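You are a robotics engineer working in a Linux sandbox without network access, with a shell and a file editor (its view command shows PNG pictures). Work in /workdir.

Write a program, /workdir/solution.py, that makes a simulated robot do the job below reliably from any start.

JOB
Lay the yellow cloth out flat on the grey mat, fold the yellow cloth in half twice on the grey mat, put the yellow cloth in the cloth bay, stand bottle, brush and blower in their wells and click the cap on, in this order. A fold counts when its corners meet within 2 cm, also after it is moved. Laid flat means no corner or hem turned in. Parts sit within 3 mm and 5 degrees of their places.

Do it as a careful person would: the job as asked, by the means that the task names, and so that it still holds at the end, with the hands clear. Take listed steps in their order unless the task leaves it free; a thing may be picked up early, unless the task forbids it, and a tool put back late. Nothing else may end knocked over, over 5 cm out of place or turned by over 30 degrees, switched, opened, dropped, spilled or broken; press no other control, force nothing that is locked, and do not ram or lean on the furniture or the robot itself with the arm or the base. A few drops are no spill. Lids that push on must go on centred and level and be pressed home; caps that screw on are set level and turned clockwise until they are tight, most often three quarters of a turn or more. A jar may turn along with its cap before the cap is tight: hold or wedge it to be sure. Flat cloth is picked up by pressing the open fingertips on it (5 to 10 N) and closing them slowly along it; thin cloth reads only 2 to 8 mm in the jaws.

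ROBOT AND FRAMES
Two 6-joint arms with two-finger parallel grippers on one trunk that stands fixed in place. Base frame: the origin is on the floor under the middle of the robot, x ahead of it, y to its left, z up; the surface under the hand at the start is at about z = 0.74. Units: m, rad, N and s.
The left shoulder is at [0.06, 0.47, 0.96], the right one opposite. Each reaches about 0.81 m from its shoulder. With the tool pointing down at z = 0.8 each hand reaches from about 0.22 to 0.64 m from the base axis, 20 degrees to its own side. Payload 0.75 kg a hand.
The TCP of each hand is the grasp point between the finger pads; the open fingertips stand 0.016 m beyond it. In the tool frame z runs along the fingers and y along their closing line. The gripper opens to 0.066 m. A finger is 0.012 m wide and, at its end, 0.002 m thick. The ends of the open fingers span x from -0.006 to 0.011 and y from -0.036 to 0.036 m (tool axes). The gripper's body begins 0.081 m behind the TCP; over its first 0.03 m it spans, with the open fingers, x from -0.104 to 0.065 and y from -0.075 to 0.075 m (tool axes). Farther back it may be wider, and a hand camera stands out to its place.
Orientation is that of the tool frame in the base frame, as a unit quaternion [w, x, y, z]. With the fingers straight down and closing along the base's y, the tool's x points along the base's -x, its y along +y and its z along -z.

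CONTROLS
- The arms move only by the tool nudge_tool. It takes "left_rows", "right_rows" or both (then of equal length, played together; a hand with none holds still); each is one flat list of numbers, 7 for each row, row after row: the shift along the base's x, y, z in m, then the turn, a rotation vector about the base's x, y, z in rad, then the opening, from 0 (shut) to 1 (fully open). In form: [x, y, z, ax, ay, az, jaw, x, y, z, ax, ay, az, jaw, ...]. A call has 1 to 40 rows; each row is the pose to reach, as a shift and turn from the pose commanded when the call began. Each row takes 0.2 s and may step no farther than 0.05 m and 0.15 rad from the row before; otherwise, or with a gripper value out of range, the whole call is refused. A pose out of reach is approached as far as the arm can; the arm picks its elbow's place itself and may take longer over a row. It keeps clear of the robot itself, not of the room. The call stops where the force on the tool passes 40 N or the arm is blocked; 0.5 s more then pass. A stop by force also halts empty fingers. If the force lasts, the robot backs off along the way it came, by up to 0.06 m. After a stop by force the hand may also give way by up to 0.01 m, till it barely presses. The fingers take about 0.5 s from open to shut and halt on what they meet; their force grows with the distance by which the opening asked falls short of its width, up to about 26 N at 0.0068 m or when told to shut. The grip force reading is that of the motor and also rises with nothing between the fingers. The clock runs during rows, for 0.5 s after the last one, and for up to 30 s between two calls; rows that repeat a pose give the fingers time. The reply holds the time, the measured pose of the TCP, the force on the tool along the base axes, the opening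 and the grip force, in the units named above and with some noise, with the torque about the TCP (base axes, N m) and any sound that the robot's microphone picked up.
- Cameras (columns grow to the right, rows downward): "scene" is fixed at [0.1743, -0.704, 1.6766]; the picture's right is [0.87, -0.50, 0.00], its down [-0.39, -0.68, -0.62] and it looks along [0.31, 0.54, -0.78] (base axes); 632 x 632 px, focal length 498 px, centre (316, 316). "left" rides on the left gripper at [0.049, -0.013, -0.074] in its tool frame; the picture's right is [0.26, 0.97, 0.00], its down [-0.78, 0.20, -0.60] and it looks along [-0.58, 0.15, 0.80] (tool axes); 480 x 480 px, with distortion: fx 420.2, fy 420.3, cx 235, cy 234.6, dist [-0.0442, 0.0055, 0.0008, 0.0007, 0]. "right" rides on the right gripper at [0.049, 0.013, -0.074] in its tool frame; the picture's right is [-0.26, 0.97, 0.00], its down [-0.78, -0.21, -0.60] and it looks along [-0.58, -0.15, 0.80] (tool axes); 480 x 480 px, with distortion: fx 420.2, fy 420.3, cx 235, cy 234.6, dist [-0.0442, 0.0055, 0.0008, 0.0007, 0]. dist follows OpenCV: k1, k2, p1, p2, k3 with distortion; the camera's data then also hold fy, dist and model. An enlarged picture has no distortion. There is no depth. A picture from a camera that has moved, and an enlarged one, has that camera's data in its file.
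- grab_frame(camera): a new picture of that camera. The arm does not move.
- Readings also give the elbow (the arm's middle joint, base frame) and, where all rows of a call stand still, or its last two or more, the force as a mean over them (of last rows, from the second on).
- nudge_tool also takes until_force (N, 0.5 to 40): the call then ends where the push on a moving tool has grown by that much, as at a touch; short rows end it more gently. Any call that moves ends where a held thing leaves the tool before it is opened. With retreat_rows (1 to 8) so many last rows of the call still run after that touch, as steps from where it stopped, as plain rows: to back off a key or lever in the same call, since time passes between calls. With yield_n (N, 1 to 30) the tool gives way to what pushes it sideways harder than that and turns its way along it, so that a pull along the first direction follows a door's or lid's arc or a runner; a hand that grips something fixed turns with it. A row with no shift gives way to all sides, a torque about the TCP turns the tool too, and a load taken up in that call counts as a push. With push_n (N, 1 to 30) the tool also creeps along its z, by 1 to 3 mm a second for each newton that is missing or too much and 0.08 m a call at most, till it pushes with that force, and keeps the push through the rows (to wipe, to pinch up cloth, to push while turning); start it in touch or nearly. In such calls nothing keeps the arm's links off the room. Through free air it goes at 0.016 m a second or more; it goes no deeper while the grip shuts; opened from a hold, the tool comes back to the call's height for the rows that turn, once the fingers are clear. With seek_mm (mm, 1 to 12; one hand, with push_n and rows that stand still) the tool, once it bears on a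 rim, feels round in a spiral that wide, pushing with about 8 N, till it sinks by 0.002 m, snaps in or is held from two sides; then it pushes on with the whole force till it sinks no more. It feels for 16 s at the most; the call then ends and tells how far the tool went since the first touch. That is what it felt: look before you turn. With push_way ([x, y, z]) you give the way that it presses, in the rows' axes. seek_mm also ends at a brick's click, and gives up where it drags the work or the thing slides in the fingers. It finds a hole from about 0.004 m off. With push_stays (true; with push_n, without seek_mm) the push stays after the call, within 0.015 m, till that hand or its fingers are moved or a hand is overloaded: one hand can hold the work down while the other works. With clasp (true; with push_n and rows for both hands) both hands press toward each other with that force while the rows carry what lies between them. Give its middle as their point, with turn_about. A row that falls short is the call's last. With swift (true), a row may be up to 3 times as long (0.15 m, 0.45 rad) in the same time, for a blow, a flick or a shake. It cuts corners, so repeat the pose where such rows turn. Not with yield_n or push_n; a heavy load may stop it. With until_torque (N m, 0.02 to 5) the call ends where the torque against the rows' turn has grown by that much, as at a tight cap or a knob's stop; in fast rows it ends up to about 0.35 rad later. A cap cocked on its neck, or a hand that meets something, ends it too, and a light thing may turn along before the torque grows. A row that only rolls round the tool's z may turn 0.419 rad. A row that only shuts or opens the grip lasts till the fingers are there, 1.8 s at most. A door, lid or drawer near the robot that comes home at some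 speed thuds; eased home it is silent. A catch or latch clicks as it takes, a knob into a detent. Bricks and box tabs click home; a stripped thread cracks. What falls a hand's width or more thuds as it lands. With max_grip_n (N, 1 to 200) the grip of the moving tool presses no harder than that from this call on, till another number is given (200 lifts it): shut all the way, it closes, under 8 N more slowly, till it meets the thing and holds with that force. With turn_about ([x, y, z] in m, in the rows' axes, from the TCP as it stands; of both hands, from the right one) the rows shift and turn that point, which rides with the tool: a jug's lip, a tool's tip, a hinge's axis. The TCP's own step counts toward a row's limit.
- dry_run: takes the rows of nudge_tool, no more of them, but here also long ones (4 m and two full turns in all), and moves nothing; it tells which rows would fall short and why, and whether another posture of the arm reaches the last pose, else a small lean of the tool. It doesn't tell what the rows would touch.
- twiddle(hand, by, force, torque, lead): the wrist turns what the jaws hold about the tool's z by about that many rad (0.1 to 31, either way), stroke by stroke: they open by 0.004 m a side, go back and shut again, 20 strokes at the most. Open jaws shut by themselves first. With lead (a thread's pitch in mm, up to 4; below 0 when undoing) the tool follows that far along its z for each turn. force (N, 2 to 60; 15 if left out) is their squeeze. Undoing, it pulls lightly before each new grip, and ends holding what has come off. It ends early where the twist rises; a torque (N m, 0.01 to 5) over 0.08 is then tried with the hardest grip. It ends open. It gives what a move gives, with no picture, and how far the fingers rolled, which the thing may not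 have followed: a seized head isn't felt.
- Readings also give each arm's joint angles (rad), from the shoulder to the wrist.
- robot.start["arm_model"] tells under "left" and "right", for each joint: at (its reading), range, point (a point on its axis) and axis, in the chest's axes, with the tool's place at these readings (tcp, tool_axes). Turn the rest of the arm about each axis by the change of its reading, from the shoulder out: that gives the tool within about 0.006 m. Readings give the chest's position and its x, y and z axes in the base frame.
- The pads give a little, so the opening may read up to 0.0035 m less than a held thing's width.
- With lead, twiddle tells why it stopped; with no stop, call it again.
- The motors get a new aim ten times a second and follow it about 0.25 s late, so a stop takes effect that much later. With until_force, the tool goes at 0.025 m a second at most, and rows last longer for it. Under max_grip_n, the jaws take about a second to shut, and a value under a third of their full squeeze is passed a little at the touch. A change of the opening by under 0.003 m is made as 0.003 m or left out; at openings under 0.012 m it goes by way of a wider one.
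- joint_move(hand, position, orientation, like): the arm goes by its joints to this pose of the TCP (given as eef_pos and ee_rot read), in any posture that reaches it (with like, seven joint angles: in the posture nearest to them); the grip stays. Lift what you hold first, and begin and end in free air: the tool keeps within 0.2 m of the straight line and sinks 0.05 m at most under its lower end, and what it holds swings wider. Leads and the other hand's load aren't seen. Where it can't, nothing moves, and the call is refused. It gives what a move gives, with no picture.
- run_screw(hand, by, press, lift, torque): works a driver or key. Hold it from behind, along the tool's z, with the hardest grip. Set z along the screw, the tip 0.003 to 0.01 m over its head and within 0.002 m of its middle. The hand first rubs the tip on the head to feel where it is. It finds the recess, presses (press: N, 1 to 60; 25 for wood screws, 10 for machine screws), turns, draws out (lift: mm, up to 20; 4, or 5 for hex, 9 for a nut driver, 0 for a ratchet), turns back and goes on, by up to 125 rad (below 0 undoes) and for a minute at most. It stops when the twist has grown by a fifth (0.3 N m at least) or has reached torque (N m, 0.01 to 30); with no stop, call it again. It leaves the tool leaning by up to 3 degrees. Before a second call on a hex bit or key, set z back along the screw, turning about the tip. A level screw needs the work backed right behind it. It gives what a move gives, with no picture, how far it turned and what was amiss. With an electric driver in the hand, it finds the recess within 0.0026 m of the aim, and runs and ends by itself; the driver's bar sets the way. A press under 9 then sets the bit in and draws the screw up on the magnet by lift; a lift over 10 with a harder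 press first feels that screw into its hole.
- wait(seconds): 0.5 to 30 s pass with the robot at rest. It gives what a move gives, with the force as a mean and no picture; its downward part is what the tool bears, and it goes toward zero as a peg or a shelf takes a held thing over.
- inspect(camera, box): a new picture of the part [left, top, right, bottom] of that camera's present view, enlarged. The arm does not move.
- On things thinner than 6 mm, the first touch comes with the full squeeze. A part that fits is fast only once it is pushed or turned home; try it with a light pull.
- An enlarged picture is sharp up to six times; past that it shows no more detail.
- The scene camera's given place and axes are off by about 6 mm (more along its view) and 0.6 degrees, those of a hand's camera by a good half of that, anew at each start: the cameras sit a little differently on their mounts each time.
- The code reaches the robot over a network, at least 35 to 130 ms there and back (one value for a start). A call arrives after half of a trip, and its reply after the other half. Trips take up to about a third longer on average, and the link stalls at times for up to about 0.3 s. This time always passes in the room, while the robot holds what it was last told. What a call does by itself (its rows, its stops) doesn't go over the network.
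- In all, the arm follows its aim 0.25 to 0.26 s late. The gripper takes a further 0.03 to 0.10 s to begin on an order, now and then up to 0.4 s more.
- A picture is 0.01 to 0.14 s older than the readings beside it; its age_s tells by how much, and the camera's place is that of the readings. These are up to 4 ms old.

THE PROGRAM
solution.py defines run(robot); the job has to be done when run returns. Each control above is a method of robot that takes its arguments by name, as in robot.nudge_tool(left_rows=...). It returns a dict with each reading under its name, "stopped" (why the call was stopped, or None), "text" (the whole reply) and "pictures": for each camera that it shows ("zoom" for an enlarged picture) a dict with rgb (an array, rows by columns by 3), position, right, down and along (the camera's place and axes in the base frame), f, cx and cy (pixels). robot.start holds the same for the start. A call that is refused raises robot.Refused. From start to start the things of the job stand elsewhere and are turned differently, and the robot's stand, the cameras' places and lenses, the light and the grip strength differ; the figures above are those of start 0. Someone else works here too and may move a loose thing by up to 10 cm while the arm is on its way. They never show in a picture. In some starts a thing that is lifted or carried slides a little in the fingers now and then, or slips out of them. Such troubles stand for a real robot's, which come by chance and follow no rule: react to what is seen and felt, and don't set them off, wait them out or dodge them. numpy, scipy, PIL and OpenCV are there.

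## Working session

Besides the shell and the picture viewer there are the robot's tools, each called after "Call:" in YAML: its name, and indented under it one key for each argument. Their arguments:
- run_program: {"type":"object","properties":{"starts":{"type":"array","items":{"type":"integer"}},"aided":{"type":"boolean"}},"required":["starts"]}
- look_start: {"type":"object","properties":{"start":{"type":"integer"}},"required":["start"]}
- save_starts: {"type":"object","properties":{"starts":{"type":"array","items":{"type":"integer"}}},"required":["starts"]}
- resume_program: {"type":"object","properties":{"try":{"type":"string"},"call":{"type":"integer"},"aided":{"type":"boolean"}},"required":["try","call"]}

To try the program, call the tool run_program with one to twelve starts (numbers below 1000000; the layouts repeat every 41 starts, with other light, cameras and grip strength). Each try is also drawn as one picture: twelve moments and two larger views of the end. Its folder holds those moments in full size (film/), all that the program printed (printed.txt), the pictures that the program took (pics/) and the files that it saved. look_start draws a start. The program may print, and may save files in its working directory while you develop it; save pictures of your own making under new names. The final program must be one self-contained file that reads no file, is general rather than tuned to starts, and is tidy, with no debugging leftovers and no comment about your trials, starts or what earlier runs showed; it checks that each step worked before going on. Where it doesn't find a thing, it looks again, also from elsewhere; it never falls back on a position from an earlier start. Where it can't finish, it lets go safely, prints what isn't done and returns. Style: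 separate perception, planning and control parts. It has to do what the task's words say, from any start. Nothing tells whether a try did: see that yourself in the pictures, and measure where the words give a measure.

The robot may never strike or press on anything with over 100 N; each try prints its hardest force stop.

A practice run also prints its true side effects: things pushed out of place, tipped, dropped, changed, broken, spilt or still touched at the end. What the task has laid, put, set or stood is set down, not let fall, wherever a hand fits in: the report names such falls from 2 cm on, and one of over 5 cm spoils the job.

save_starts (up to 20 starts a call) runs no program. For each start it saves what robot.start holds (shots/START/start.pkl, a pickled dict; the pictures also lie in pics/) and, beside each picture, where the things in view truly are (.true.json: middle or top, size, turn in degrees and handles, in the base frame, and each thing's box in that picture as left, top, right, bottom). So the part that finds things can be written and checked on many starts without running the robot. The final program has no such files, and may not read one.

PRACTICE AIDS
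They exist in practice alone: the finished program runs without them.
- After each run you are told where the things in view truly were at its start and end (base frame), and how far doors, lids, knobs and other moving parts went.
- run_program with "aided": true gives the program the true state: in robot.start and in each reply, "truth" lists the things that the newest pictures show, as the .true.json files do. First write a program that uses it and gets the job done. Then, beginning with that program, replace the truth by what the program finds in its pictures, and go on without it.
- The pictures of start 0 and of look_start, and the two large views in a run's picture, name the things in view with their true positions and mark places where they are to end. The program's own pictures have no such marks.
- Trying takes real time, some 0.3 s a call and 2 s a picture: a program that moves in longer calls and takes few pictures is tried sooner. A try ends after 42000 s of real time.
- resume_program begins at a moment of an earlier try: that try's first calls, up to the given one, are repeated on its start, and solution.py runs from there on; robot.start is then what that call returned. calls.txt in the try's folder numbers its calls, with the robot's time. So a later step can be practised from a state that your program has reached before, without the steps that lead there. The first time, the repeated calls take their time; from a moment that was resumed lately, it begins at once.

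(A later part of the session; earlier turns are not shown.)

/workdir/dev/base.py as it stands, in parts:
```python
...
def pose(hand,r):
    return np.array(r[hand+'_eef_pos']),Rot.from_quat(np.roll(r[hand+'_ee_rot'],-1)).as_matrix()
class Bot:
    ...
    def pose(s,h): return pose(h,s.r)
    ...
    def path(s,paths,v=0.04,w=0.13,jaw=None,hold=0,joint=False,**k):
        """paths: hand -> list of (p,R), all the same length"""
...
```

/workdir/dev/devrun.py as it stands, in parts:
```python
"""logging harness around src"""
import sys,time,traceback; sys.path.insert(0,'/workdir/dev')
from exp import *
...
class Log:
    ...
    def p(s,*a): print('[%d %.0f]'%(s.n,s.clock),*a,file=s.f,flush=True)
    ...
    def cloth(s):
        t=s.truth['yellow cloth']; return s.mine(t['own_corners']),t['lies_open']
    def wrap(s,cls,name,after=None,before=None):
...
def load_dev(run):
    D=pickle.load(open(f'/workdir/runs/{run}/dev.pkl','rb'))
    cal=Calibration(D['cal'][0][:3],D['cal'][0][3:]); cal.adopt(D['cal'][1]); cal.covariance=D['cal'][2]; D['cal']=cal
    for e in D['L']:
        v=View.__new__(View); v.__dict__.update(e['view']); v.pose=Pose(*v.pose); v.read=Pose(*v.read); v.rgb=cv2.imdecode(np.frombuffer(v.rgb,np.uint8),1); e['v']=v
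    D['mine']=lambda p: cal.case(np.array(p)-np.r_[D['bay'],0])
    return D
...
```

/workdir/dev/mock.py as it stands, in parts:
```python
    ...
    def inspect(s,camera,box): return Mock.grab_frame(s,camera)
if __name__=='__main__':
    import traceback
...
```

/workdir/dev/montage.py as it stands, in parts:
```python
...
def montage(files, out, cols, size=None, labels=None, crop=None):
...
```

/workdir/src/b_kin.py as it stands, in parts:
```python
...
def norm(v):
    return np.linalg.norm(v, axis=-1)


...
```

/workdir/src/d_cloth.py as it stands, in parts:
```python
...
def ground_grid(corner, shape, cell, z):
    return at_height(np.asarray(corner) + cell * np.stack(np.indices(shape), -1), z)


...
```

Call:
run_program:
  starts: [2,3,7,10,11,13,16,19,24,32,36,37]
  aided: true

```text
start 2: the program ran to its end; ended at 244 s after 129 calls; force stops 0; side effects: none; picture: runs/019_start2/film.png
truly, at the start (base frame, m): yellow cloth middle [0.498, 0.123, 0.76], its own corners [[0.409, 0.2, 0.75], [0.433, 0.126, 0.741], [0.521, 0.012, 0.742], [0.519, 0.205, 0.752]], 24% lying open; cloth bay top [0.473, -0.47, 0.752], turned -90.0 degrees; screen cleaner bottle middle [0.323, -0.343, 0.799], turned 158.0 degrees; red vent brush middle [0.329, -0.498, 0.79], turned -90.0 degrees; black dust blower middle [0.329, -0.565, 0.798], turned -90.0 degrees; blue spray cap middle [0.329, -0.44, 0.762], turned -90.0 degrees; cleaning board middle [0.467, -0.47, 0.744], turned -90.0 degrees; blue cleaning case middle [0.502, -0.47, 0.762], turned -90.0 degrees; white lead plug middle [0.596, -0.643, 0.752], turned 0.0 degrees
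truly, at the end (base frame, m): yellow cloth middle [0.508, -0.035, 0.743], its own corners [[0.371, -0.195, 0.747], [0.65, -0.166, 0.746], [0.628, 0.114, 0.753], [0.362, 0.108, 0.747]], 85% lying open; grey mat top [0.485, -0.12, 0.74], turned -90.0 degrees; cloth bay top [0.473, -0.47, 0.752], turned -90.0 degrees; screen cleaner bottle middle [0.323, -0.343, 0.799], turned 158.0 degrees; red vent brush middle [0.329, -0.498, 0.79], turned -90.0 degrees; black dust blower middle [0.329, -0.565, 0.798], turned -90.0 degrees; blue spray cap middle [0.329, -0.44, 0.762], turned -90.0 degrees; leaflet middle [0.814, -0.009, 0.873], turned -95.0 degrees; blue cleaning case middle [0.502, -0.47, 0.762], turned -90.0 degrees; cleaning board middle [0.467, -0.47, 0.744], turned -90.0 degrees
spreading: a pose is out of reach
[244] ENDED Failed('the cloth does not lie flat') [('spread', 233)]
real 2305

start 3: the program ran to its end; ended at 332 s after 170 calls; force stops 0; side effects: none; picture: runs/019_start3/film.png
truly, at the start (base frame, m): yellow cloth middle [0.528, 0.272, 0.758], its own corners [[0.437, 0.341, 0.745], [0.431, 0.246, 0.741], [0.608, 0.191, 0.742], [0.555, 0.381, 0.741]], 24% lying open; cloth bay top [0.473, -0.42, 0.752], turned -90.0 degrees; screen cleaner bottle middle [0.318, -0.313, 0.799], turned 10.0 degrees; red vent brush middle [0.304, -0.456, 0.79], turned 25.0 degrees; black dust blower middle [0.329, -0.515, 0.798], turned -90.0 degrees; blue spray cap middle [0.329, -0.39, 0.762], turned -90.0 degrees; cleaning board middle [0.467, -0.42, 0.744], turned -90.0 degrees; blue cleaning case middle [0.502, -0.42, 0.762], turned -90.0 degrees
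truly, at the end (base frame, m): yellow cloth middle [0.411, 0.003, 0.753], its own corners [[0.394, -0.046, 0.741], [0.389, -0.195, 0.743], [0.476, 0.05, 0.741], [0.361, 0.169, 0.751]], 36% lying open; grey mat top [0.485, -0.07, 0.74], turned -90.0 degrees; cloth bay top [0.473, -0.42, 0.752], turned -90.0 degrees; screen cleaner bottle middle [0.318, -0.313, 0.799], turned 10.0 degrees; red vent brush middle [0.304, -0.456, 0.79], turned 25.0 degrees; black dust blower middle [0.329, -0.515, 0.798], turned -90.0 degrees; blue spray cap middle [0.329, -0.39, 0.762], turned -90.0 degrees; cleaning board middle [0.467, -0.42, 0.744], turned -90.0 degrees; blue cleaning case middle [0.502, -0.42, 0.762], turned -90.0 degrees; leaflet middle [0.752, -0.041, 0.873], turned -93.0 degrees
spreading: the cloth slipped out
spreading: the two corners are opposite ones
spreading: the two corners are opposite ones
[332] ENDED Failed('the cloth does not lie flat') [('spread', 233)]
real 3062

start 7: the program ran to its end; ended at 281 s after 159 calls; force stops 1, the hardest at 40 N; side effects: none; picture: runs/019_start7/film.png
truly, at the start (base frame, m): yellow cloth middle [0.58, 0.338, 0.759], its own corners [[0.463, 0.362, 0.747], [0.513, 0.298, 0.741], [0.648, 0.248, 0.742], [0.602, 0.436, 0.741]], 28% lying open; cloth bay top [0.473, -0.37, 0.752], turned -90.0 degrees; screen cleaner bottle middle [0.307, -0.289, 0.799], turned -148.0 degrees; red vent brush middle [0.304, -0.39, 0.79], turned 98.0 degrees; black dust blower middle [0.328, -0.486, 0.798], turned -170.0 degrees; blue spray cap middle [0.329, -0.34, 0.762], turned -90.0 degrees; cleaning board middle [0.467, -0.37, 0.744], turned -90.0 degrees; blue cleaning case middle [0.502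, -0.37, 0.762], turned -90.0 degrees; white lead plug middle [0.596, -0.543, 0.752], turned 0.0 degrees; grey lead plug middle [0.583, -0.603, 0.752], turned -2.0 degrees; white lead middle [0.69, -0.543, 0.751]
truly, at the end (base frame, m): yellow cloth middle [0.406, -0.036, 0.752], its own corners [[0.381, -0.201, 0.776], [0.388, -0.078, 0.741], [0.369, 0.181, 0.747], [0.365, -0.097, 0.741]], 27% lying open; grey mat top [0.485, -0.02, 0.74], turned -90.0 degrees; cloth bay top [0.473, -0.37, 0.752], turned -90.0 degrees; screen cleaner bottle middle [0.307, -0.289, 0.799], turned -148.0 degrees; red vent brush middle [0.304, -0.39, 0.79], turned 98.0 degrees; black dust blower middle [0.328, -0.486, 0.798], turned -170.0 degrees; blue spray cap middle [0.329, -0.34, 0.762], turned -90.0 degrees; cleaning board middle [0.467, -0.37, 0.744], turned -90.0 degrees; blue cleaning case middle [0.502, -0.37, 0.762], turned -90.0 degrees; white lead plug middle [0.596, -0.543, 0.752], turned 0.0 degrees
spreading: the two corners are opposite ones
spreading: the two corners are opposite ones
spreading: the corner is no longer there
spreading: the two corners are opposite ones
spreading: the two corners are opposite ones
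[281] ENDED Failed('the cloth does not lie flat') [('spread', 233)]
real 2489

start 10: the program ran to its end; ended at 298 s after 146 calls; force stops 0; side effects: none; picture: runs/019_start10/film.png
truly, at the start (base frame, m): yellow cloth middle [0.464, 0.261, 0.76], its own corners [[0.377, 0.327, 0.753], [0.397, 0.269, 0.741], [0.473, 0.144, 0.741], [0.481, 0.348, 0.755]], 22% lying open; grey mat top [0.435, -0.07, 0.74], turned -90.0 degrees; cloth bay top [0.423, -0.42, 0.752], turned -90.0 degrees; screen cleaner bottle middle [0.279, -0.325, 0.799], turned -90.0 degrees; red vent brush middle [0.279, -0.448, 0.79], turned -90.0 degrees; black dust blower middle [0.283, -0.547, 0.798], turned -178.0 degrees; blue spray cap middle [0.274, -0.375, 0.762], turned 98.0 degrees; cleaning board middle [0.417, -0.42, 0.744], turned -90.0 degrees; blue cleaning case middle [0.452, -0.42, 0.762], turned -90.0 degrees
truly, at the end (base frame, m): yellow cloth middle [0.468, -0.086, 0.744], its own corners [[0.341, -0.25, 0.741], [0.571, -0.219, 0.741], [0.57, 0.07, 0.75], [0.352, 0.051, 0.746]], 79% lying open; grey mat top [0.435, -0.07, 0.74], turned -90.0 degrees; cloth bay top [0.423, -0.42, 0.752], turned -90.0 degrees; screen cleaner bottle middle [0.279, -0.325, 0.799], turned -90.0 degrees; red vent brush middle [0.279, -0.448, 0.79], turned -90.0 degrees; black dust blower middle [0.283, -0.547, 0.798], turned -178.0 degrees; blue spray cap middle [0.274, -0.375, 0.762], turned 98.0 degrees; leaflet middle [0.762, -0.113, 0.873], turned -99.0 degrees; blue cleaning case middle [0.452, -0.42, 0.762], turned -90.0 degrees; cleaning board middle [0.417, -0.42, 0.744], turned -90.0 degrees; white lead plug middle [0.546, -0.593, 0.752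], turned 0.0 degrees; white lead middle [0.64, -0.593, 0.751]; white lead plug middle [0.734, -0.593, 0.752], turned 179.0 degrees; grey lead plug middle [0.533, -0.653, 0.752], turned -2.0 degrees; lead board middle [0.64, -0.648, 0.744], turned -90.0 degrees; grey lead middle [0.64, -0.653, 0.751]
[298] ENDED Failed('the cloth does not lie flat') [('spread', 233)]
real 2879

start 11: the program ran to its end; ended at 269 s after 138 calls; force stops 0; side effects: none; picture: runs/019_start11/film.png
truly, at the start (base frame, m): yellow cloth middle [0.58, 0.243, 0.76], its own corners [[0.476, 0.276, 0.752], [0.536, 0.187, 0.742], [0.666, 0.153, 0.741], [0.55, 0.329, 0.741]], 22% lying open; grey mat top [0.485, -0.12, 0.74], turned -90.0 degrees; cloth bay top [0.473, -0.47, 0.752], turned -90.0 degrees; screen cleaner bottle middle [0.311, -0.372, 0.799], turned 149.0 degrees; red vent brush middle [0.329, -0.498, 0.79], turned -90.0 degrees; black dust blower middle [0.329, -0.565, 0.798], turned -90.0 degrees; cleaning board middle [0.467, -0.47, 0.744], turned -90.0 degrees; blue cleaning case middle [0.502, -0.47, 0.762], turned -90.0 degrees; leaflet middle [0.743, -0.071, 0.873], turned -79.0 degrees; white lead plug middle [0.596, -0.643, 0.752], turned 0.0 degrees
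truly, at the end (base frame, m): yellow cloth middle [0.376, -0.109, 0.744], its own corners [[0.258, -0.25, 0.741], [0.467, -0.247, 0.742], [0.536, 0.03, 0.742], [0.28, 0.053, 0.741]], 78% lying open; grey mat top [0.485, -0.12, 0.74], turned -90.0 degrees; cloth bay top [0.473, -0.47, 0.752], turned -90.0 degrees; screen cleaner bottle middle [0.311, -0.372, 0.799], turned 149.0 degrees; red vent brush middle [0.329, -0.498, 0.79], turned -90.0 degrees; black dust blower middle [0.329, -0.565, 0.798], turned -90.0 degrees; cleaning board middle [0.467, -0.47, 0.744], turned -90.0 degrees; blue cleaning case middle [0.502, -0.47, 0.762], turned -90.0 degrees
spreading: the corner is no longer there
spreading: a pinch came up empty
[269] ENDED Failed('the cloth does not lie flat') [('spread', 233)]
real 2479

start 13: the program ran to its end; ended at 253 s after 128 calls; force stops 0; side effects: none; picture: runs/019_start13/film.png
truly, at the start (base frame, m): yellow cloth middle [0.495, 0.179, 0.758], its own corners [[0.402, 0.247, 0.741], [0.406, 0.154, 0.741], [0.58, 0.13, 0.741], [0.496, 0.273, 0.744]], 23% lying open; grey mat top [0.485, -0.12, 0.74], turned -90.0 degrees; cloth bay top [0.473, -0.47, 0.752], turned -90.0 degrees; screen cleaner bottle middle [0.332, -0.35, 0.799], turned 47.0 degrees; red vent brush middle [0.3, -0.515, 0.79], turned 78.0 degrees; black dust blower middle [0.331, -0.586, 0.798], turned -2.0 degrees; blue spray cap middle [0.31, -0.463, 0.762], turned 76.0 degrees; blue cleaning case middle [0.502, -0.47, 0.762], turned -90.0 degrees; cleaning board middle [0.467, -0.47, 0.744], turned -90.0 degrees; white lead plug middle [0.596, -0.643, 0.752], turned 0.0 degrees; white lead middle [0.69, -0.643, 0.751];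 grey lead plug middle [0.583, -0.703, 0.752], turned -2.0 degrees; leaflet middle [0.845, -0.188, 0.873], turned -99.0 degrees
truly, at the end (base frame, m): yellow cloth middle [0.504, -0.094, 0.743], its own corners [[0.356, -0.25, 0.746], [0.612, -0.232, 0.765], [0.614, 0.054, 0.757], [0.37, 0.053, 0.741]], 79% lying open; grey mat top [0.485, -0.12, 0.74], turned -90.0 degrees; cloth bay top [0.473, -0.47, 0.752], turned -90.0 degrees; screen cleaner bottle middle [0.332, -0.35, 0.799], turned 47.0 degrees; red vent brush middle [0.3, -0.515, 0.79], turned 78.0 degrees; black dust blower middle [0.331, -0.586, 0.798], turned -2.0 degrees; blue spray cap middle [0.31, -0.463, 0.762], turned 76.0 degrees; leaflet middle [0.845, -0.188, 0.873], turned -99.0 degrees; blue cleaning case middle [0.502, -0.47, 0.762], turned -90.0 degrees; cleaning board middle [0.467, -0.47, 0.744], turned -90.0 degrees; white lead plug middle [0.596, -0.643, 0.752], turned 0.0 degrees; white lead middle [0.69, -0.643, 0.751]; white lead plug middle [0.784, -0.643, 0.752], turned 179.0 degrees
spreading: the corner is no longer there
[253] ENDED Failed('the cloth does not lie flat') [('spread', 233)]
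real 2304

start 16: the program ran to its end; ended at 291 s after 157 calls; force stops 0; side effects: none; picture: runs/019_start16/film.png
truly, at the start (base frame, m): yellow cloth middle [0.41, 0.174, 0.76], its own corners [[0.318, 0.222, 0.747], [0.342, 0.174, 0.741], [0.465, 0.068, 0.743], [0.413, 0.272, 0.741]], 21% lying open; grey mat top [0.435, -0.17, 0.74], turned -90.0 degrees; cloth bay top [0.423, -0.52, 0.752], turned -90.0 degrees; screen cleaner bottle middle [0.279, -0.425, 0.799], turned -90.0 degrees; red vent brush middle [0.383, -0.38, 0.782], turned -71.0 degrees; black dust blower middle [0.276, -0.584, 0.798], turned 170.0 degrees; blue spray cap middle [0.279, -0.49, 0.762], turned -90.0 degrees; cleaning board middle [0.417, -0.52, 0.744], turned -90.0 degrees; blue cleaning case middle [0.452, -0.52, 0.762], turned -90.0 degrees; leaflet middle [0.74, -0.3, 0.873], turned -99.0 degrees
truly, at the end (base frame, m): yellow cloth middle [0.411, -0.517, 0.769], its own corners [[0.422, -0.426, 0.753], [0.431, -0.431, 0.753], [0.488, -0.467, 0.754], [0.44, -0.457, 0.758]], 18% lying open; grey mat top [0.435, -0.17, 0.74], turned -90.0 degrees; cloth bay top [0.423, -0.52, 0.752], turned -90.0 degrees; screen cleaner bottle middle [0.279, -0.425, 0.799], turned -90.0 degrees; red vent brush middle [0.383, -0.38, 0.782], turned -71.0 degrees; black dust blower middle [0.276, -0.584, 0.798], turned 170.0 degrees; blue spray cap middle [0.279, -0.49, 0.762], turned -90.0 degrees; cleaning board middle [0.417, -0.52, 0.744], turned -90.0 degrees; blue cleaning case middle [0.452, -0.52, 0.762], turned -90.0 degrees; white lead plug middle [0.546, -0.693, 0.752], turned 0.0 degrees; leaflet middle [0.74, -0.3, 0.873], turned -99.0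 degrees; grey lead plug middle [0.533, -0.753, 0.752], turned -2.0 degrees; white lead middle [0.64, -0.693, 0.751]
spreading: the two corners are opposite ones
[201] flat 0.97
[229] fold1 [309, 318, 12, 20, 299, 308]
[259] fold2 [11, 62, 32, 51, 21, 32]
[291] stow [10, 78, 36, 67, 28, 49]
real 2708

start 19: the program ran to its end; ended at 308 s after 147 calls; force stops 0; side effects: none; picture: runs/019_start19/film.png
truly, at the start (base frame, m): yellow cloth middle [0.486, 0.188, 0.76], its own corners [[0.399, 0.252, 0.741], [0.415, 0.132, 0.741], [0.575, 0.096, 0.741], [0.484, 0.294, 0.741]], 22% lying open; cloth bay top [0.473, -0.47, 0.752], turned -90.0 degrees; screen cleaner bottle middle [0.302, -0.347, 0.799], turned -42.0 degrees; red vent brush middle [0.325, -0.518, 0.79], turned -19.0 degrees; black dust blower middle [0.329, -0.565, 0.798], turned -90.0 degrees; blue spray cap middle [0.307, -0.446, 0.762], turned 107.0 degrees; blue cleaning case middle [0.502, -0.47, 0.762], turned -90.0 degrees; cleaning board middle [0.467, -0.47, 0.744], turned -90.0 degrees; white lead plug middle [0.596, -0.643, 0.752], turned 0.0 degrees; white lead middle [0.69, -0.643, 0.751]; grey lead plug middle [0.583, -0.703, 0.752], turned -2.0 degrees
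truly, at the end (base frame, m): yellow cloth middle [0.42, -0.02, 0.744], its own corners [[0.299, -0.16, 0.757], [0.553, -0.175, 0.741], [0.571, 0.133, 0.745], [0.28, 0.127, 0.752]], 86% lying open; grey mat top [0.485, -0.12, 0.74], turned -90.0 degrees; cloth bay top [0.473, -0.47, 0.752], turned -90.0 degrees; screen cleaner bottle middle [0.302, -0.347, 0.799], turned -42.0 degrees; red vent brush middle [0.325, -0.518, 0.79], turned -19.0 degrees; black dust blower middle [0.329, -0.565, 0.798], turned -90.0 degrees; blue spray cap middle [0.307, -0.446, 0.762], turned 107.0 degrees; cleaning board middle [0.467, -0.47, 0.744], turned -90.0 degrees; blue cleaning case middle [0.502, -0.47, 0.762], turned -90.0 degrees
[308] ENDED Failed('the cloth does not lie flat') [('spread', 233)]
real 2939

start 24: the program ran to its end; ended at 345 s after 175 calls; force stops 0; side effects: none; picture: runs/019_start24/film.png
truly, at the start (base frame, m): yellow cloth middle [0.468, 0.249, 0.759], its own corners [[0.349, 0.257, 0.747], [0.408, 0.193, 0.746], [0.59, 0.211, 0.745], [0.441, 0.353, 0.741]], 22% lying open; grey mat top [0.485, -0.07, 0.74], turned -90.0 degrees; cloth bay top [0.473, -0.42, 0.752], turned -90.0 degrees; screen cleaner bottle middle [0.3, -0.445, 0.799], turned 164.0 degrees; red vent brush middle [0.346, -0.46, 0.79], turned 88.0 degrees; black dust blower middle [0.326, -0.544, 0.798], turned 5.0 degrees; blue spray cap middle [0.339, -0.339, 0.762], turned 138.0 degrees; cleaning board middle [0.467, -0.42, 0.744], turned -90.0 degrees; blue cleaning case middle [0.502, -0.42, 0.762], turned -90.0 degrees
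truly, at the end (base frame, m): yellow cloth middle [0.51, -0.003, 0.748], its own corners [[0.555, -0.12, 0.755], [0.364, -0.089, 0.765], [0.453, 0.03, 0.741], [0.629, 0.062, 0.741]], 43% lying open; grey mat top [0.485, -0.07, 0.74], turned -90.0 degrees; cloth bay top [0.473, -0.42, 0.752], turned -90.0 degrees; screen cleaner bottle middle [0.3, -0.445, 0.799], turned 164.0 degrees; red vent brush middle [0.346, -0.46, 0.79], turned 88.0 degrees; black dust blower middle [0.326, -0.544, 0.798], turned 5.0 degrees; blue spray cap middle [0.339, -0.339, 0.762], turned 138.0 degrees; leaflet middle [0.752, -0.044, 0.873], turned -88.0 degrees; blue cleaning case middle [0.502, -0.42, 0.762], turned -90.0 degrees; cleaning board middle [0.467, -0.42, 0.744], turned -90.0 degrees
spreading: the two corners are opposite ones
spreading: the two corners are opposite ones
spreading: the arms are in each other's way
[345] ENDED Failed('the cloth does not lie flat') [('spread', 233)]
real 3452

start 32: the program ran to its end; ended at 334 s after 180 calls; force stops 1, the hardest at 40 N; side effects: none; picture: runs/019_start32/film.png
truly, at the start (base frame, m): yellow cloth middle [0.403, 0.205, 0.76], its own corners [[0.311, 0.257, 0.746], [0.338, 0.198, 0.741], [0.455, 0.089, 0.741], [0.422, 0.315, 0.741]], 22% lying open; grey mat top [0.435, -0.07, 0.74], turned -90.0 degrees; cloth bay top [0.423, -0.42, 0.752], turned -90.0 degrees; screen cleaner bottle middle [0.279, -0.325, 0.799], turned -90.0 degrees; red vent brush middle [0.279, -0.448, 0.79], turned -90.0 degrees; black dust blower middle [0.279, -0.515, 0.798], turned -90.0 degrees; blue spray cap middle [0.248, -0.373, 0.762], turned 36.0 degrees; cleaning board middle [0.417, -0.42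, 0.744], turned -90.0 degrees; blue cleaning case middle [0.452, -0.42, 0.762], turned -90.0 degrees
truly, at the end (base frame, m): yellow cloth middle [0.368, -0.011, 0.747], its own corners [[0.343, 0.204, 0.744], [0.336, 0.026, 0.741], [0.342, -0.22, 0.741], [0.459, -0.007, 0.741]], 42% lying open; grey mat top [0.435, -0.07, 0.74], turned -90.0 degrees; cloth bay top [0.423, -0.42, 0.752], turned -90.0 degrees; screen cleaner bottle middle [0.279, -0.325, 0.799], turned -90.0 degrees; red vent brush middle [0.279, -0.448, 0.79], turned -90.0 degrees; black dust blower middle [0.279, -0.515, 0.798], turned -90.0 degrees; blue spray cap middle [0.248, -0.373, 0.762], turned 36.0 degrees; cleaning board middle [0.417, -0.42, 0.744], turned -90.0 degrees; blue cleaning case middle [0.452, -0.42, 0.762], turned -90.0 degrees; leaflet middle [0.782, -0.168, 0.873], turned -72.0 degrees
spreading: the two corners are opposite ones
spreading: the two corners are opposite ones
spreading: the two corners are opposite ones
spreading: the two corners are opposite ones
spreading: the two corners are opposite ones
[334] ENDED Failed('the cloth does not lie flat') [('spread', 233)]
real 2917

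start 36: the program ran to its end; ended at 359 s after 197 calls; force stops 0; side effects: none; picture: runs/019_start36/film.png
truly, at the start (base frame, m): yellow cloth middle [0.548, 0.181, 0.759], its own corners [[0.457, 0.236, 0.746], [0.485, 0.177, 0.741], [0.606, 0.067, 0.741], [0.577, 0.286, 0.741]], 22% lying open; cloth bay top [0.473, -0.47, 0.752], turned -90.0 degrees; screen cleaner bottle middle [0.323, -0.357, 0.799], turned -59.0 degrees; red vent brush middle [0.329, -0.498, 0.79], turned -90.0 degrees; black dust blower middle [0.31, -0.593, 0.798], turned 0.0 degrees; blue spray cap middle [0.329, -0.44, 0.762], turned -90.0 degrees; cleaning board middle [0.467, -0.47, 0.744], turned -90.0 degrees; blue cleaning case middle [0.502, -0.47, 0.762], turned -90.0 degrees
truly, at the end (base frame, m): yellow cloth middle [0.56, -0.07, 0.751], its own corners [[0.524, -0.149, 0.741], [0.583, -0.143, 0.741], [0.601, 0.111, 0.741], [0.421, -0.031, 0.743]], 40% lying open; cloth bay top [0.473, -0.47, 0.752], turned -90.0 degrees; screen cleaner bottle middle [0.323, -0.357, 0.799], turned -59.0 degrees; red vent brush middle [0.329, -0.498, 0.79], turned -90.0 degrees; black dust blower middle [0.31, -0.593, 0.798], turned 0.0 degrees; blue spray cap middle [0.329, -0.44, 0.762], turned -90.0 degrees; leaflet middle [0.82, -0.136, 0.873], turned -111.0 degrees; blue cleaning case middle [0.502, -0.47, 0.762], turned -90.0 degrees; cleaning board middle [0.467, -0.47, 0.744], turned -90.0 degrees
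spreading: the two corners are opposite ones
spreading: the two corners are opposite ones
spreading: the two corners are opposite ones
spreading: the two corners are opposite ones
[359] ENDED Failed('the cloth does not lie flat') [('spread', 233)]
real 3934

start 37: the program ran to its end; ended at 239 s after 127 calls; force stops 0; side effects: none; picture: runs/019_start37/film.png
truly, at the start (base frame, m): yellow cloth middle [0.469, 0.141, 0.76], its own corners [[0.359, 0.144, 0.749], [0.418, 0.065, 0.741], [0.581, 0.117, 0.743], [0.426, 0.241, 0.741]], 21% lying open; grey mat top [0.435, -0.17, 0.74], turned -90.0 degrees; cloth bay top [0.423, -0.52, 0.752], turned -90.0 degrees; screen cleaner bottle middle [0.262, -0.443, 0.799], turned -135.0 degrees; red vent brush middle [0.279, -0.548, 0.79], turned -90.0 degrees; black dust blower middle [0.271, -0.62, 0.798], turned 158.0 degrees; blue spray cap middle [0.279, -0.49, 0.762], turned -90.0 degrees; cleaning board middle [0.417, -0.52, 0.744], turned -90.0 degrees; blue cleaning case middle [0.452, -0.52, 0.762], turned -90.0 degrees; white lead plug middle [0.546, -0.693, 0.752], turned 0.0 degrees
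truly, at the end (base frame, m): yellow cloth middle [0.459, -0.145, 0.743], its own corners [[0.296, -0.294, 0.744], [0.592, -0.289, 0.741], [0.598, 0.008, 0.749], [0.325, 0.005, 0.746]], 93% lying open; grey mat top [0.435, -0.17, 0.74], turned -90.0 degrees; cloth bay top [0.423, -0.52, 0.752], turned -90.0 degrees; screen cleaner bottle middle [0.262, -0.443, 0.799], turned -135.0 degrees; red vent brush middle [0.279, -0.548, 0.79], turned -90.0 degrees; black dust blower middle [0.271, -0.62, 0.798], turned 158.0 degrees; blue spray cap middle [0.279, -0.49, 0.762], turned -90.0 degrees; leaflet middle [0.766, -0.148, 0.873], turned -101.0 degrees; blue cleaning case middle [0.452, -0.52, 0.762], turned -90.0 degrees; cleaning board middle [0.417, -0.52, 0.744], turned -90.0 degrees; white lead plug middle [0.546, -0.693, 0.752], turned 0.0 degrees; white lead middle [0.64, -0.693, 0.751]
spreading: the arms are in each other's way
spreading: the two corners are opposite ones
[239] ENDED Failed('the cloth does not lie flat') [('spread', 233)]
real 2276
```

```bash
cd /workdir; for s in 2 37; do echo == $s; grep -v "carried\|^\[[0-9 ]*\] pinch " runs/019_start$s/log.txt | cut -c1-330; done
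```

```text
== 2
[12 16] doubt [np.float64(1.4), np.float64(1.0)] leaflet ([240, 110, 0], -5)
[12 16] {'rounds': 5, 'first_lift': 0.16, 'lead_1': 0, 'jaw_1': 0.5, 'lean_1': 0.45, 'travel_1': 0.21, 'full_1': 1.8, 'bias_2': 0.012, 'lead_2': 0.0, 'jaw_2': 0.6, 'lean_2': 0.45, 'travel_2': 0.17, 'full_2': 1.8, 'stow_along': True}
[15 20] outline area 0.23 ([[411, 203, 750], [436, 129, 741], [524, 15, 742], [521, 208, 752]], 0.24) [(np.float64(0.39), 2, 2), (np.float64(1.0), 0, 7), (np.float64(0.59), 1, 22)]
[23 37] pinched {'l': (0, 29, [434, 195, 741], 0.0047)} ([[416, 209, 761], [436, 130, 741], [524, 15, 742], [521, 208, 752]], 0.23)
[26 49] released ([[389, -50, 750], [377, 71, 743], [544, 15, 742], [486, 175, 741]], 0.34)
[30 55] outline area 0.35 ([[389, -50, 750], [377, 71, 743], [544, 15, 742], [485, 175, 741]], 0.34) [(np.float64(0.96), 0, 8), (np.float64(0.35), 3, 17), (np.float64(0.33), 1, 2), (np.float64(0.21), 1, 47)]
[37 75] pinched {'r': (0, 26, [406, -28, 740], 0.002)} ([[385, -42, 747], [377, 72, 742], [544, 15, 742], [485, 175, 741]], 0.34)
[42 83] outline area 0.39 ([[405, -134, 795], [396, 45, 752], [549, 18, 742], [409, 133, 741]], 0.33) [(np.float64(0.77), 3, 3), (np.float64(0.36), 1, 39)]
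[48 91] pinched {'r': (0, 28, [409, -107, 800], 0.002), 'l': (3, 23, [428, 113, 743], 0.0023)} ([[404, -135, 798], [401, 54, 749], [549, 18, 743], [416, 125, 758]], 0.3)
[51 99] stretched 253 {'r': (0, 28, [419, -171, 841], 0.002), 'l': (3, 22, [409, 81, 818], 0.002)}
[53 104] hang {'r': (0, 28, [658, -144, 1062], 0.002), 'l': (3, 23, [661, 102, 1076], 0.002)} ([[634, -155, 1053], [677, -165, 827], [661, 96, 792], [643, 115, 1073]], 0.11)
[57 113] released ([[309, -167, 741], [510, -203, 747], [580, 99, 744], [301, 125, 752]], 0.76)
[63 118] outline area 0.75 ([[309, -167, 741], [510, -203, 747], [580, 99, 744], [302, 125, 752]], 0.76) [(np.float64(0.95), 0, 7), (np.float64(1.0), 1, 4), (np.float64(1.0), 2, 1), (np.float64(0.97), 3, 6)]
[72 135] pinched {'l': (2, 7, [576, 85, 745], 0.002), 'r': (1, 8, [507, -188, 742], 0.0023)} ([[310, -169, 741], [503, -190, 749], [580, 79, 747], [298, 127, 752]], 0.8)
[74 142] hang {'l': (2, 7, [271, 50, 1051], 0.002), 'r': (1, 9, [278, -231, 1052], 0.0023)} ([[252, -244, 766], [275, -235, 1059], [277, 46, 1050], [267, 69, 772]], 0.14)
[78 156] released ([[350, -237, 742], [644, -232, 746], [624, 57, 753], [367, 75, 742]], 0.88)
[81 159] outline area 0.90 ([[350, -237, 742], [644, -232, 746], [624, 57, 753], [367, 75, 742]], 0.88) [(np.float64(1.0), 0, 4), (np.float64(0.84), 1, 25), (np.float64(1.0), 2, 15), (np.float64(1.0), 3, 3)]
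[81 159]    sheet [308, 321, 256, 309] ragged 11 blunt [2, 16, 6, 1] true sides [294, 290, 258, 313]
[89 172] pinched {'l': (3, 2, [378, 59, 743], 0.0023), 'r': (0, 10, [366, -225, 742], 0.0016)} ([[368, -227, 752], [644, -233, 745], [626, 56, 753], [379, 60, 744]], 0.9)
[91 178] hang {'l': (3, 6, [652, 54, 1052], 0.0023), 'r': (0, 11, [651, -232, 1056], 0.0016)} ([[648, -236, 1065], [656, -225, 772], [666, 73, 775], [649, 58, 1055]], 0.12)
[95 187] released ([[307, -243, 754], [593, -222, 749], [581, 77, 750], [302, 57, 746]], 0.93)
[101 194] outline area 0.95 ([[307, -243, 754], [593, -222, 749], [581, 77, 750], [302, 57, 746]], 0.93) [(np.float64(0.85), 0, 7), (np.float64(0.39), 1, 19), (np.float64(1.0), 2, 5)]
[101 194]    sheet [304, 320, 292, 308] ragged 12 blunt [11, 11, 5, 15] true sides [287, 299, 280, 300]
[112 208] outline area 0.95 ([[307, -243, 754], [593, -222, 749], [581, 77, 750], [302, 57, 746]], 0.93) [(np.float64(0.7), 0, 7), (np.float64(0.31), 1, 21), (np.float64(1.0), 2, 5)]
[112 208]    sheet [305, 320, 291, 309] ragged 12 blunt [13, 11, 6, 17] true sides [287, 299, 280, 300]
[121 226] pinched {'l': (2, 13, [581, 60, 745], 0.0016), 'r': (1, 21, [589, -201, 742], 0.0023)} ([[333, -260, 746], [595, -212, 760], [579, 62, 758], [296, 43, 746]], 0.91)
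[123 231] stretched 267 {'l': (2, 12, [411, 75, 835], 0.0016), 'r': (1, 22, [416, -192, 832], 0.0023)}
[125 236] hang {'l': (2, 13, [283, 117, 1054], 0.0016), 'r': (1, 22, [281, -146, 1061], 0.0023)} ([[281, -184, 781], [291, -153, 1078], [287, 113, 1066], [292, 117, 771]], 0.12)
[129 244] released ([[375, -193, 747], [653, -163, 746], [631, 117, 753], [365, 110, 747]], 0.85)
[129 244] ENDED Failed('the cloth does not lie flat') [('spread', 233)]
== 37
[12 17] doubt [inf, np.float64(1.0)] leaflet ([245, 45, 0], -11)
[12 17] {'rounds': 5, 'first_lift': 0.1, 'lead_1': 0, 'jaw_1': 0.5, 'lean_1': 0.8, 'travel_1': 0.175, 'full_1': 1.8, 'bias_2': 0.012, 'lead_2': 0.0, 'jaw_2': 0.8, 'lean_2': 0.8, 'travel_2': 0.23, 'full_2': 1.8, 'stow_along': False}
[15 20] outline area 0.18 ([[360, 144, 749], [419, 65, 741], [582, 118, 743], [427, 242, 741]], 0.21) [(np.float64(1.0), 0, 7), (np.float64(1.0), 1, 4), (np.float64(0.6), 2, 9), (np.float64(0.99), 3, 5)]
[22 36] pinched {'r': (1, 24, [434, 83, 742], 0.0028)} ([[360, 143, 749], [420, 62, 741], [582, 118, 743], [427, 242, 741]], 0.2)
[25 41] outline area 0.30 ([[276, 31, 751], [343, -124, 798], [523, 63, 745], [371, 131, 741]], 0.28) [(np.float64(1.0), 0, 7), (np.float64(1.0), 2, 3), (np.float64(0.99), 3, 3)]
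[29 49] released ([[275, 30, 749], [353, -84, 741], [524, 62, 744], [371, 131, 741]], 0.27)
[32 52] outline area 0.24 ([[275, 30, 749], [353, -83, 741], [524, 62, 744], [371, 131, 741]], 0.27) [(np.float64(1.0), 0, 6), (np.float64(0.94), 1, 3), (np.float64(1.0), 2, 2), (np.float64(0.84), 3, 4)]
[40 68] pinched {'r': (0, 26, [298, 32, 739], 0.0049)} ([[280, 31, 758], [353, -83, 741], [524, 62, 744], [371, 131, 741]], 0.26)
[43 74] outline area 0.25 ([[352, -122, 819], [403, -136, 741], [506, 76, 752], [280, -33, 744]], 0.24) [(np.float64(0.47), 1, 22), (np.float64(0.94), 2, 9), (np.float64(0.67), 3, 2)]
[51 91] pinched {'r': (0, 28, [354, -100, 806], 0.0014), 'l': (2, 10, [504, 63, 745], 0.0038)} ([[353, -123, 821], [404, -137, 741], [512, 68, 744], [282, -37, 743]], 0.24)
[59 112] stretched 361 {'r': (0, 28, [367, -172, 842], 0.0014), 'l': (2, 11, [358, 188, 836], 0.0024)}
[62 117] released ([[276, -199, 745], [419, -37, 741], [319, 206, 741], [200, -15, 742]], 0.44)
[68 124] outline area 0.42 ([[276, -199, 744], [419, -37, 741], [320, 206, 741], [200, -15, 742]], 0.44) [(np.float64(1.0), 0, 3), (np.float64(0.37), 1, 4), (np.float64(0.99), 2, 4), (np.float64(0.52), 2, 55)]
[77 136] pinched {'l': (2, 7, [326, 191, 742], 0.0014), 'r': (1, 10, [404, -27, 742], 0.0088)} ([[276, -198, 743], [410, -19, 743], [320, 192, 740], [200, -15, 742]], 0.43)
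[82 150] stretched 281 {'l': (2, 13, [361, -22, 838], 0.0014), 'r': (1, 15, [366, -303, 832], 0.008)}
[84 155] hang {'l': (2, 12, [248, -2, 1060], 0.0014), 'r': (1, 15, [248, -276, 1060], 0.008)} ([[236, -315, 776], [257, -271, 1071], [258, 4, 1058], [254, -10, 756]], 0.08)
[88 164] released ([[308, -310, 742], [598, -287, 746], [599, 11, 747], [302, -1, 742]], 0.94)
[91 168] outline area 0.96 ([[308, -310, 742], [598, -287, 746], [599, 11, 747], [302, -1, 742]], 0.94) [(np.float64(0.83), 0, 6), (np.float64(0.99), 1, 19), (np.float64(0.7), 2, 4), (np.float64(1.0), 3, 2)]
[91 168]    sheet [296, 314, 310, 309] ragged 10 blunt [4, 3, 9, 1] true sides [291, 298, 297, 309]
[99 180] pinched {'l': (3, 6, [313, -14, 743], 0.0024), 'r': (0, 15, [320, -297, 741], 0.0018)} ([[325, -303, 754], [599, -291, 745], [597, 7, 747], [313, -13, 748]], 0.95)
[101 187] hang {'l': (3, 6, [604, 1, 1054], 0.0021), 'r': (0, 14, [603, -284, 1056], 0.0018)} ([[604, -290, 1068], [616, -274, 757], [629, 25, 767], [602, 6, 1055]], 0.1)
[105 196] released ([[238, -291, 756], [539, -282, 747], [540, 19, 747], [254, 5, 747]], 0.95)
[110 203] outline area 0.97 ([[238, -291, 756], [539, -282, 747], [540, 19, 747], [254, 5, 747]], 0.95) [(np.float64(0.68), 0, 4), (np.float64(1.0), 1, 14), (np.float64(0.82), 2, 4)]
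[110 203]    sheet [306, 310, 305, 314] ragged 13 blunt [7, 1, 3, 18] true sides [301, 301, 286, 297]
[119 215] pinched {'l': (2, 15, [540, 1, 746], 0.0018), 'r': (1, 9, [536, -270, 742], 0.0021)} ([[248, -289, 756], [534, -272, 750], [536, 6, 759], [260, 7, 748]], 0.96)
[121 220] stretched 278 {'l': (2, 16, [356, -40, 829], 0.0018), 'r': (1, 8, [360, -317, 833], 0.0021)}
[123 225] hang {'l': (2, 15, [248, -6, 1061], 0.0018), 'r': (1, 8, [247, -278, 1059], 0.0021)} ([[212, -293, 774], [245, -280, 1067], [250, -7, 1076], [240, 7, 790]], 0.13)
[127 239] released ([[298, -294, 744], [594, -288, 741], [599, 9, 749], [326, 5, 746]], 0.93)
[127 239] ENDED Failed('the cloth does not lie flat') [('spread', 233)]
```

```bash
cd /workdir; cat > dev/sheet.py <<'E'
"""python sheet.py RUN out [filter]: top views at each outline event, and hang pictures"""
import sys; sys.path.insert(0,'/workdir/dev')
from devrun import *
def topimg(views,cal,c,half=.24,cell=.0012):
    n=int(2*half/cell); g=ground_grid(c[:2]-half,(n,n),cell,TABLE+.002)[::-1,::-1]
    img=np.zeros((n,n,3),np.uint8); done=np.zeros((n,n),bool)
    for v in sorted(views,key=lambda v:norm(v.pose.p[:2]-c[:2])):
        px=v.project(g); ok=v.shows(g,2)&(sample(robot_mask(v,cal.arm).astype(np.float32),px)<.01)&~done
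        img[ok]=sample(v.rgb,px,0)[ok]; done|=ok
    to=lambda p:(int((c[1]+half-p[1])/cell),int((c[0]+half-p[0])/cell))
    return img,to
def tiles(run,hang=True):
    D=load_dev(run); cal=D['cal']; out=[]; ev={e['n']:e for e in D['events'] if e['kind']=='outline'}; L=D['L']
    for i,e in enumerate(L):
        if e['v'].camera=='scene':
            if hang: out.append((e['v'].rgb,f"{e['n']} scene"))
        elif e['n'] in ev:
            E=ev[e['n']]; vs=[e['v']]; j=i-1
            while j>=0 and L[j]['v'].camera!='scene' and np.allclose(L[j]['truth']['yellow cloth']['own_corners'],e['truth']['yellow cloth']['own_corners'],atol=.002) and len(vs)<5: vs.append(L[j]['v']); j-=1
            img,to=topimg(vs,cal,E['centre'])
            for k,c in enumerate(E['C']): cv2.circle(img,to(c),5,(255,0,0),1); cv2.putText(img,str(k),tuple(np.add(to(c),6)),0,.45,(255,0,0),1)
            for t in E['tips']:
                T=Tip(*t)
                if T.score>.2: cv2.line(img,to(T.point),to(T.point+.03*T.score*T.out),(0,255,0),1)
            out.append((img,f"{e['n']} {E['stage']} {E['open']}"))
    return out
if __name__=='__main__':
    T=sum([tiles(r,'nohang' not in sys.argv) for r in sys.argv[1].split(',')],[])
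    montage([t[0] for t in T],sys.argv[2],int(sys.argv[3]) if len(sys.argv)>3 else 4,400,[t[1] for t in T])
E
python dev/sheet.py 019_start2 /tmp/a.png; python dev/sheet.py 019_start37 /tmp/b.png
```

```text
(no output)
```

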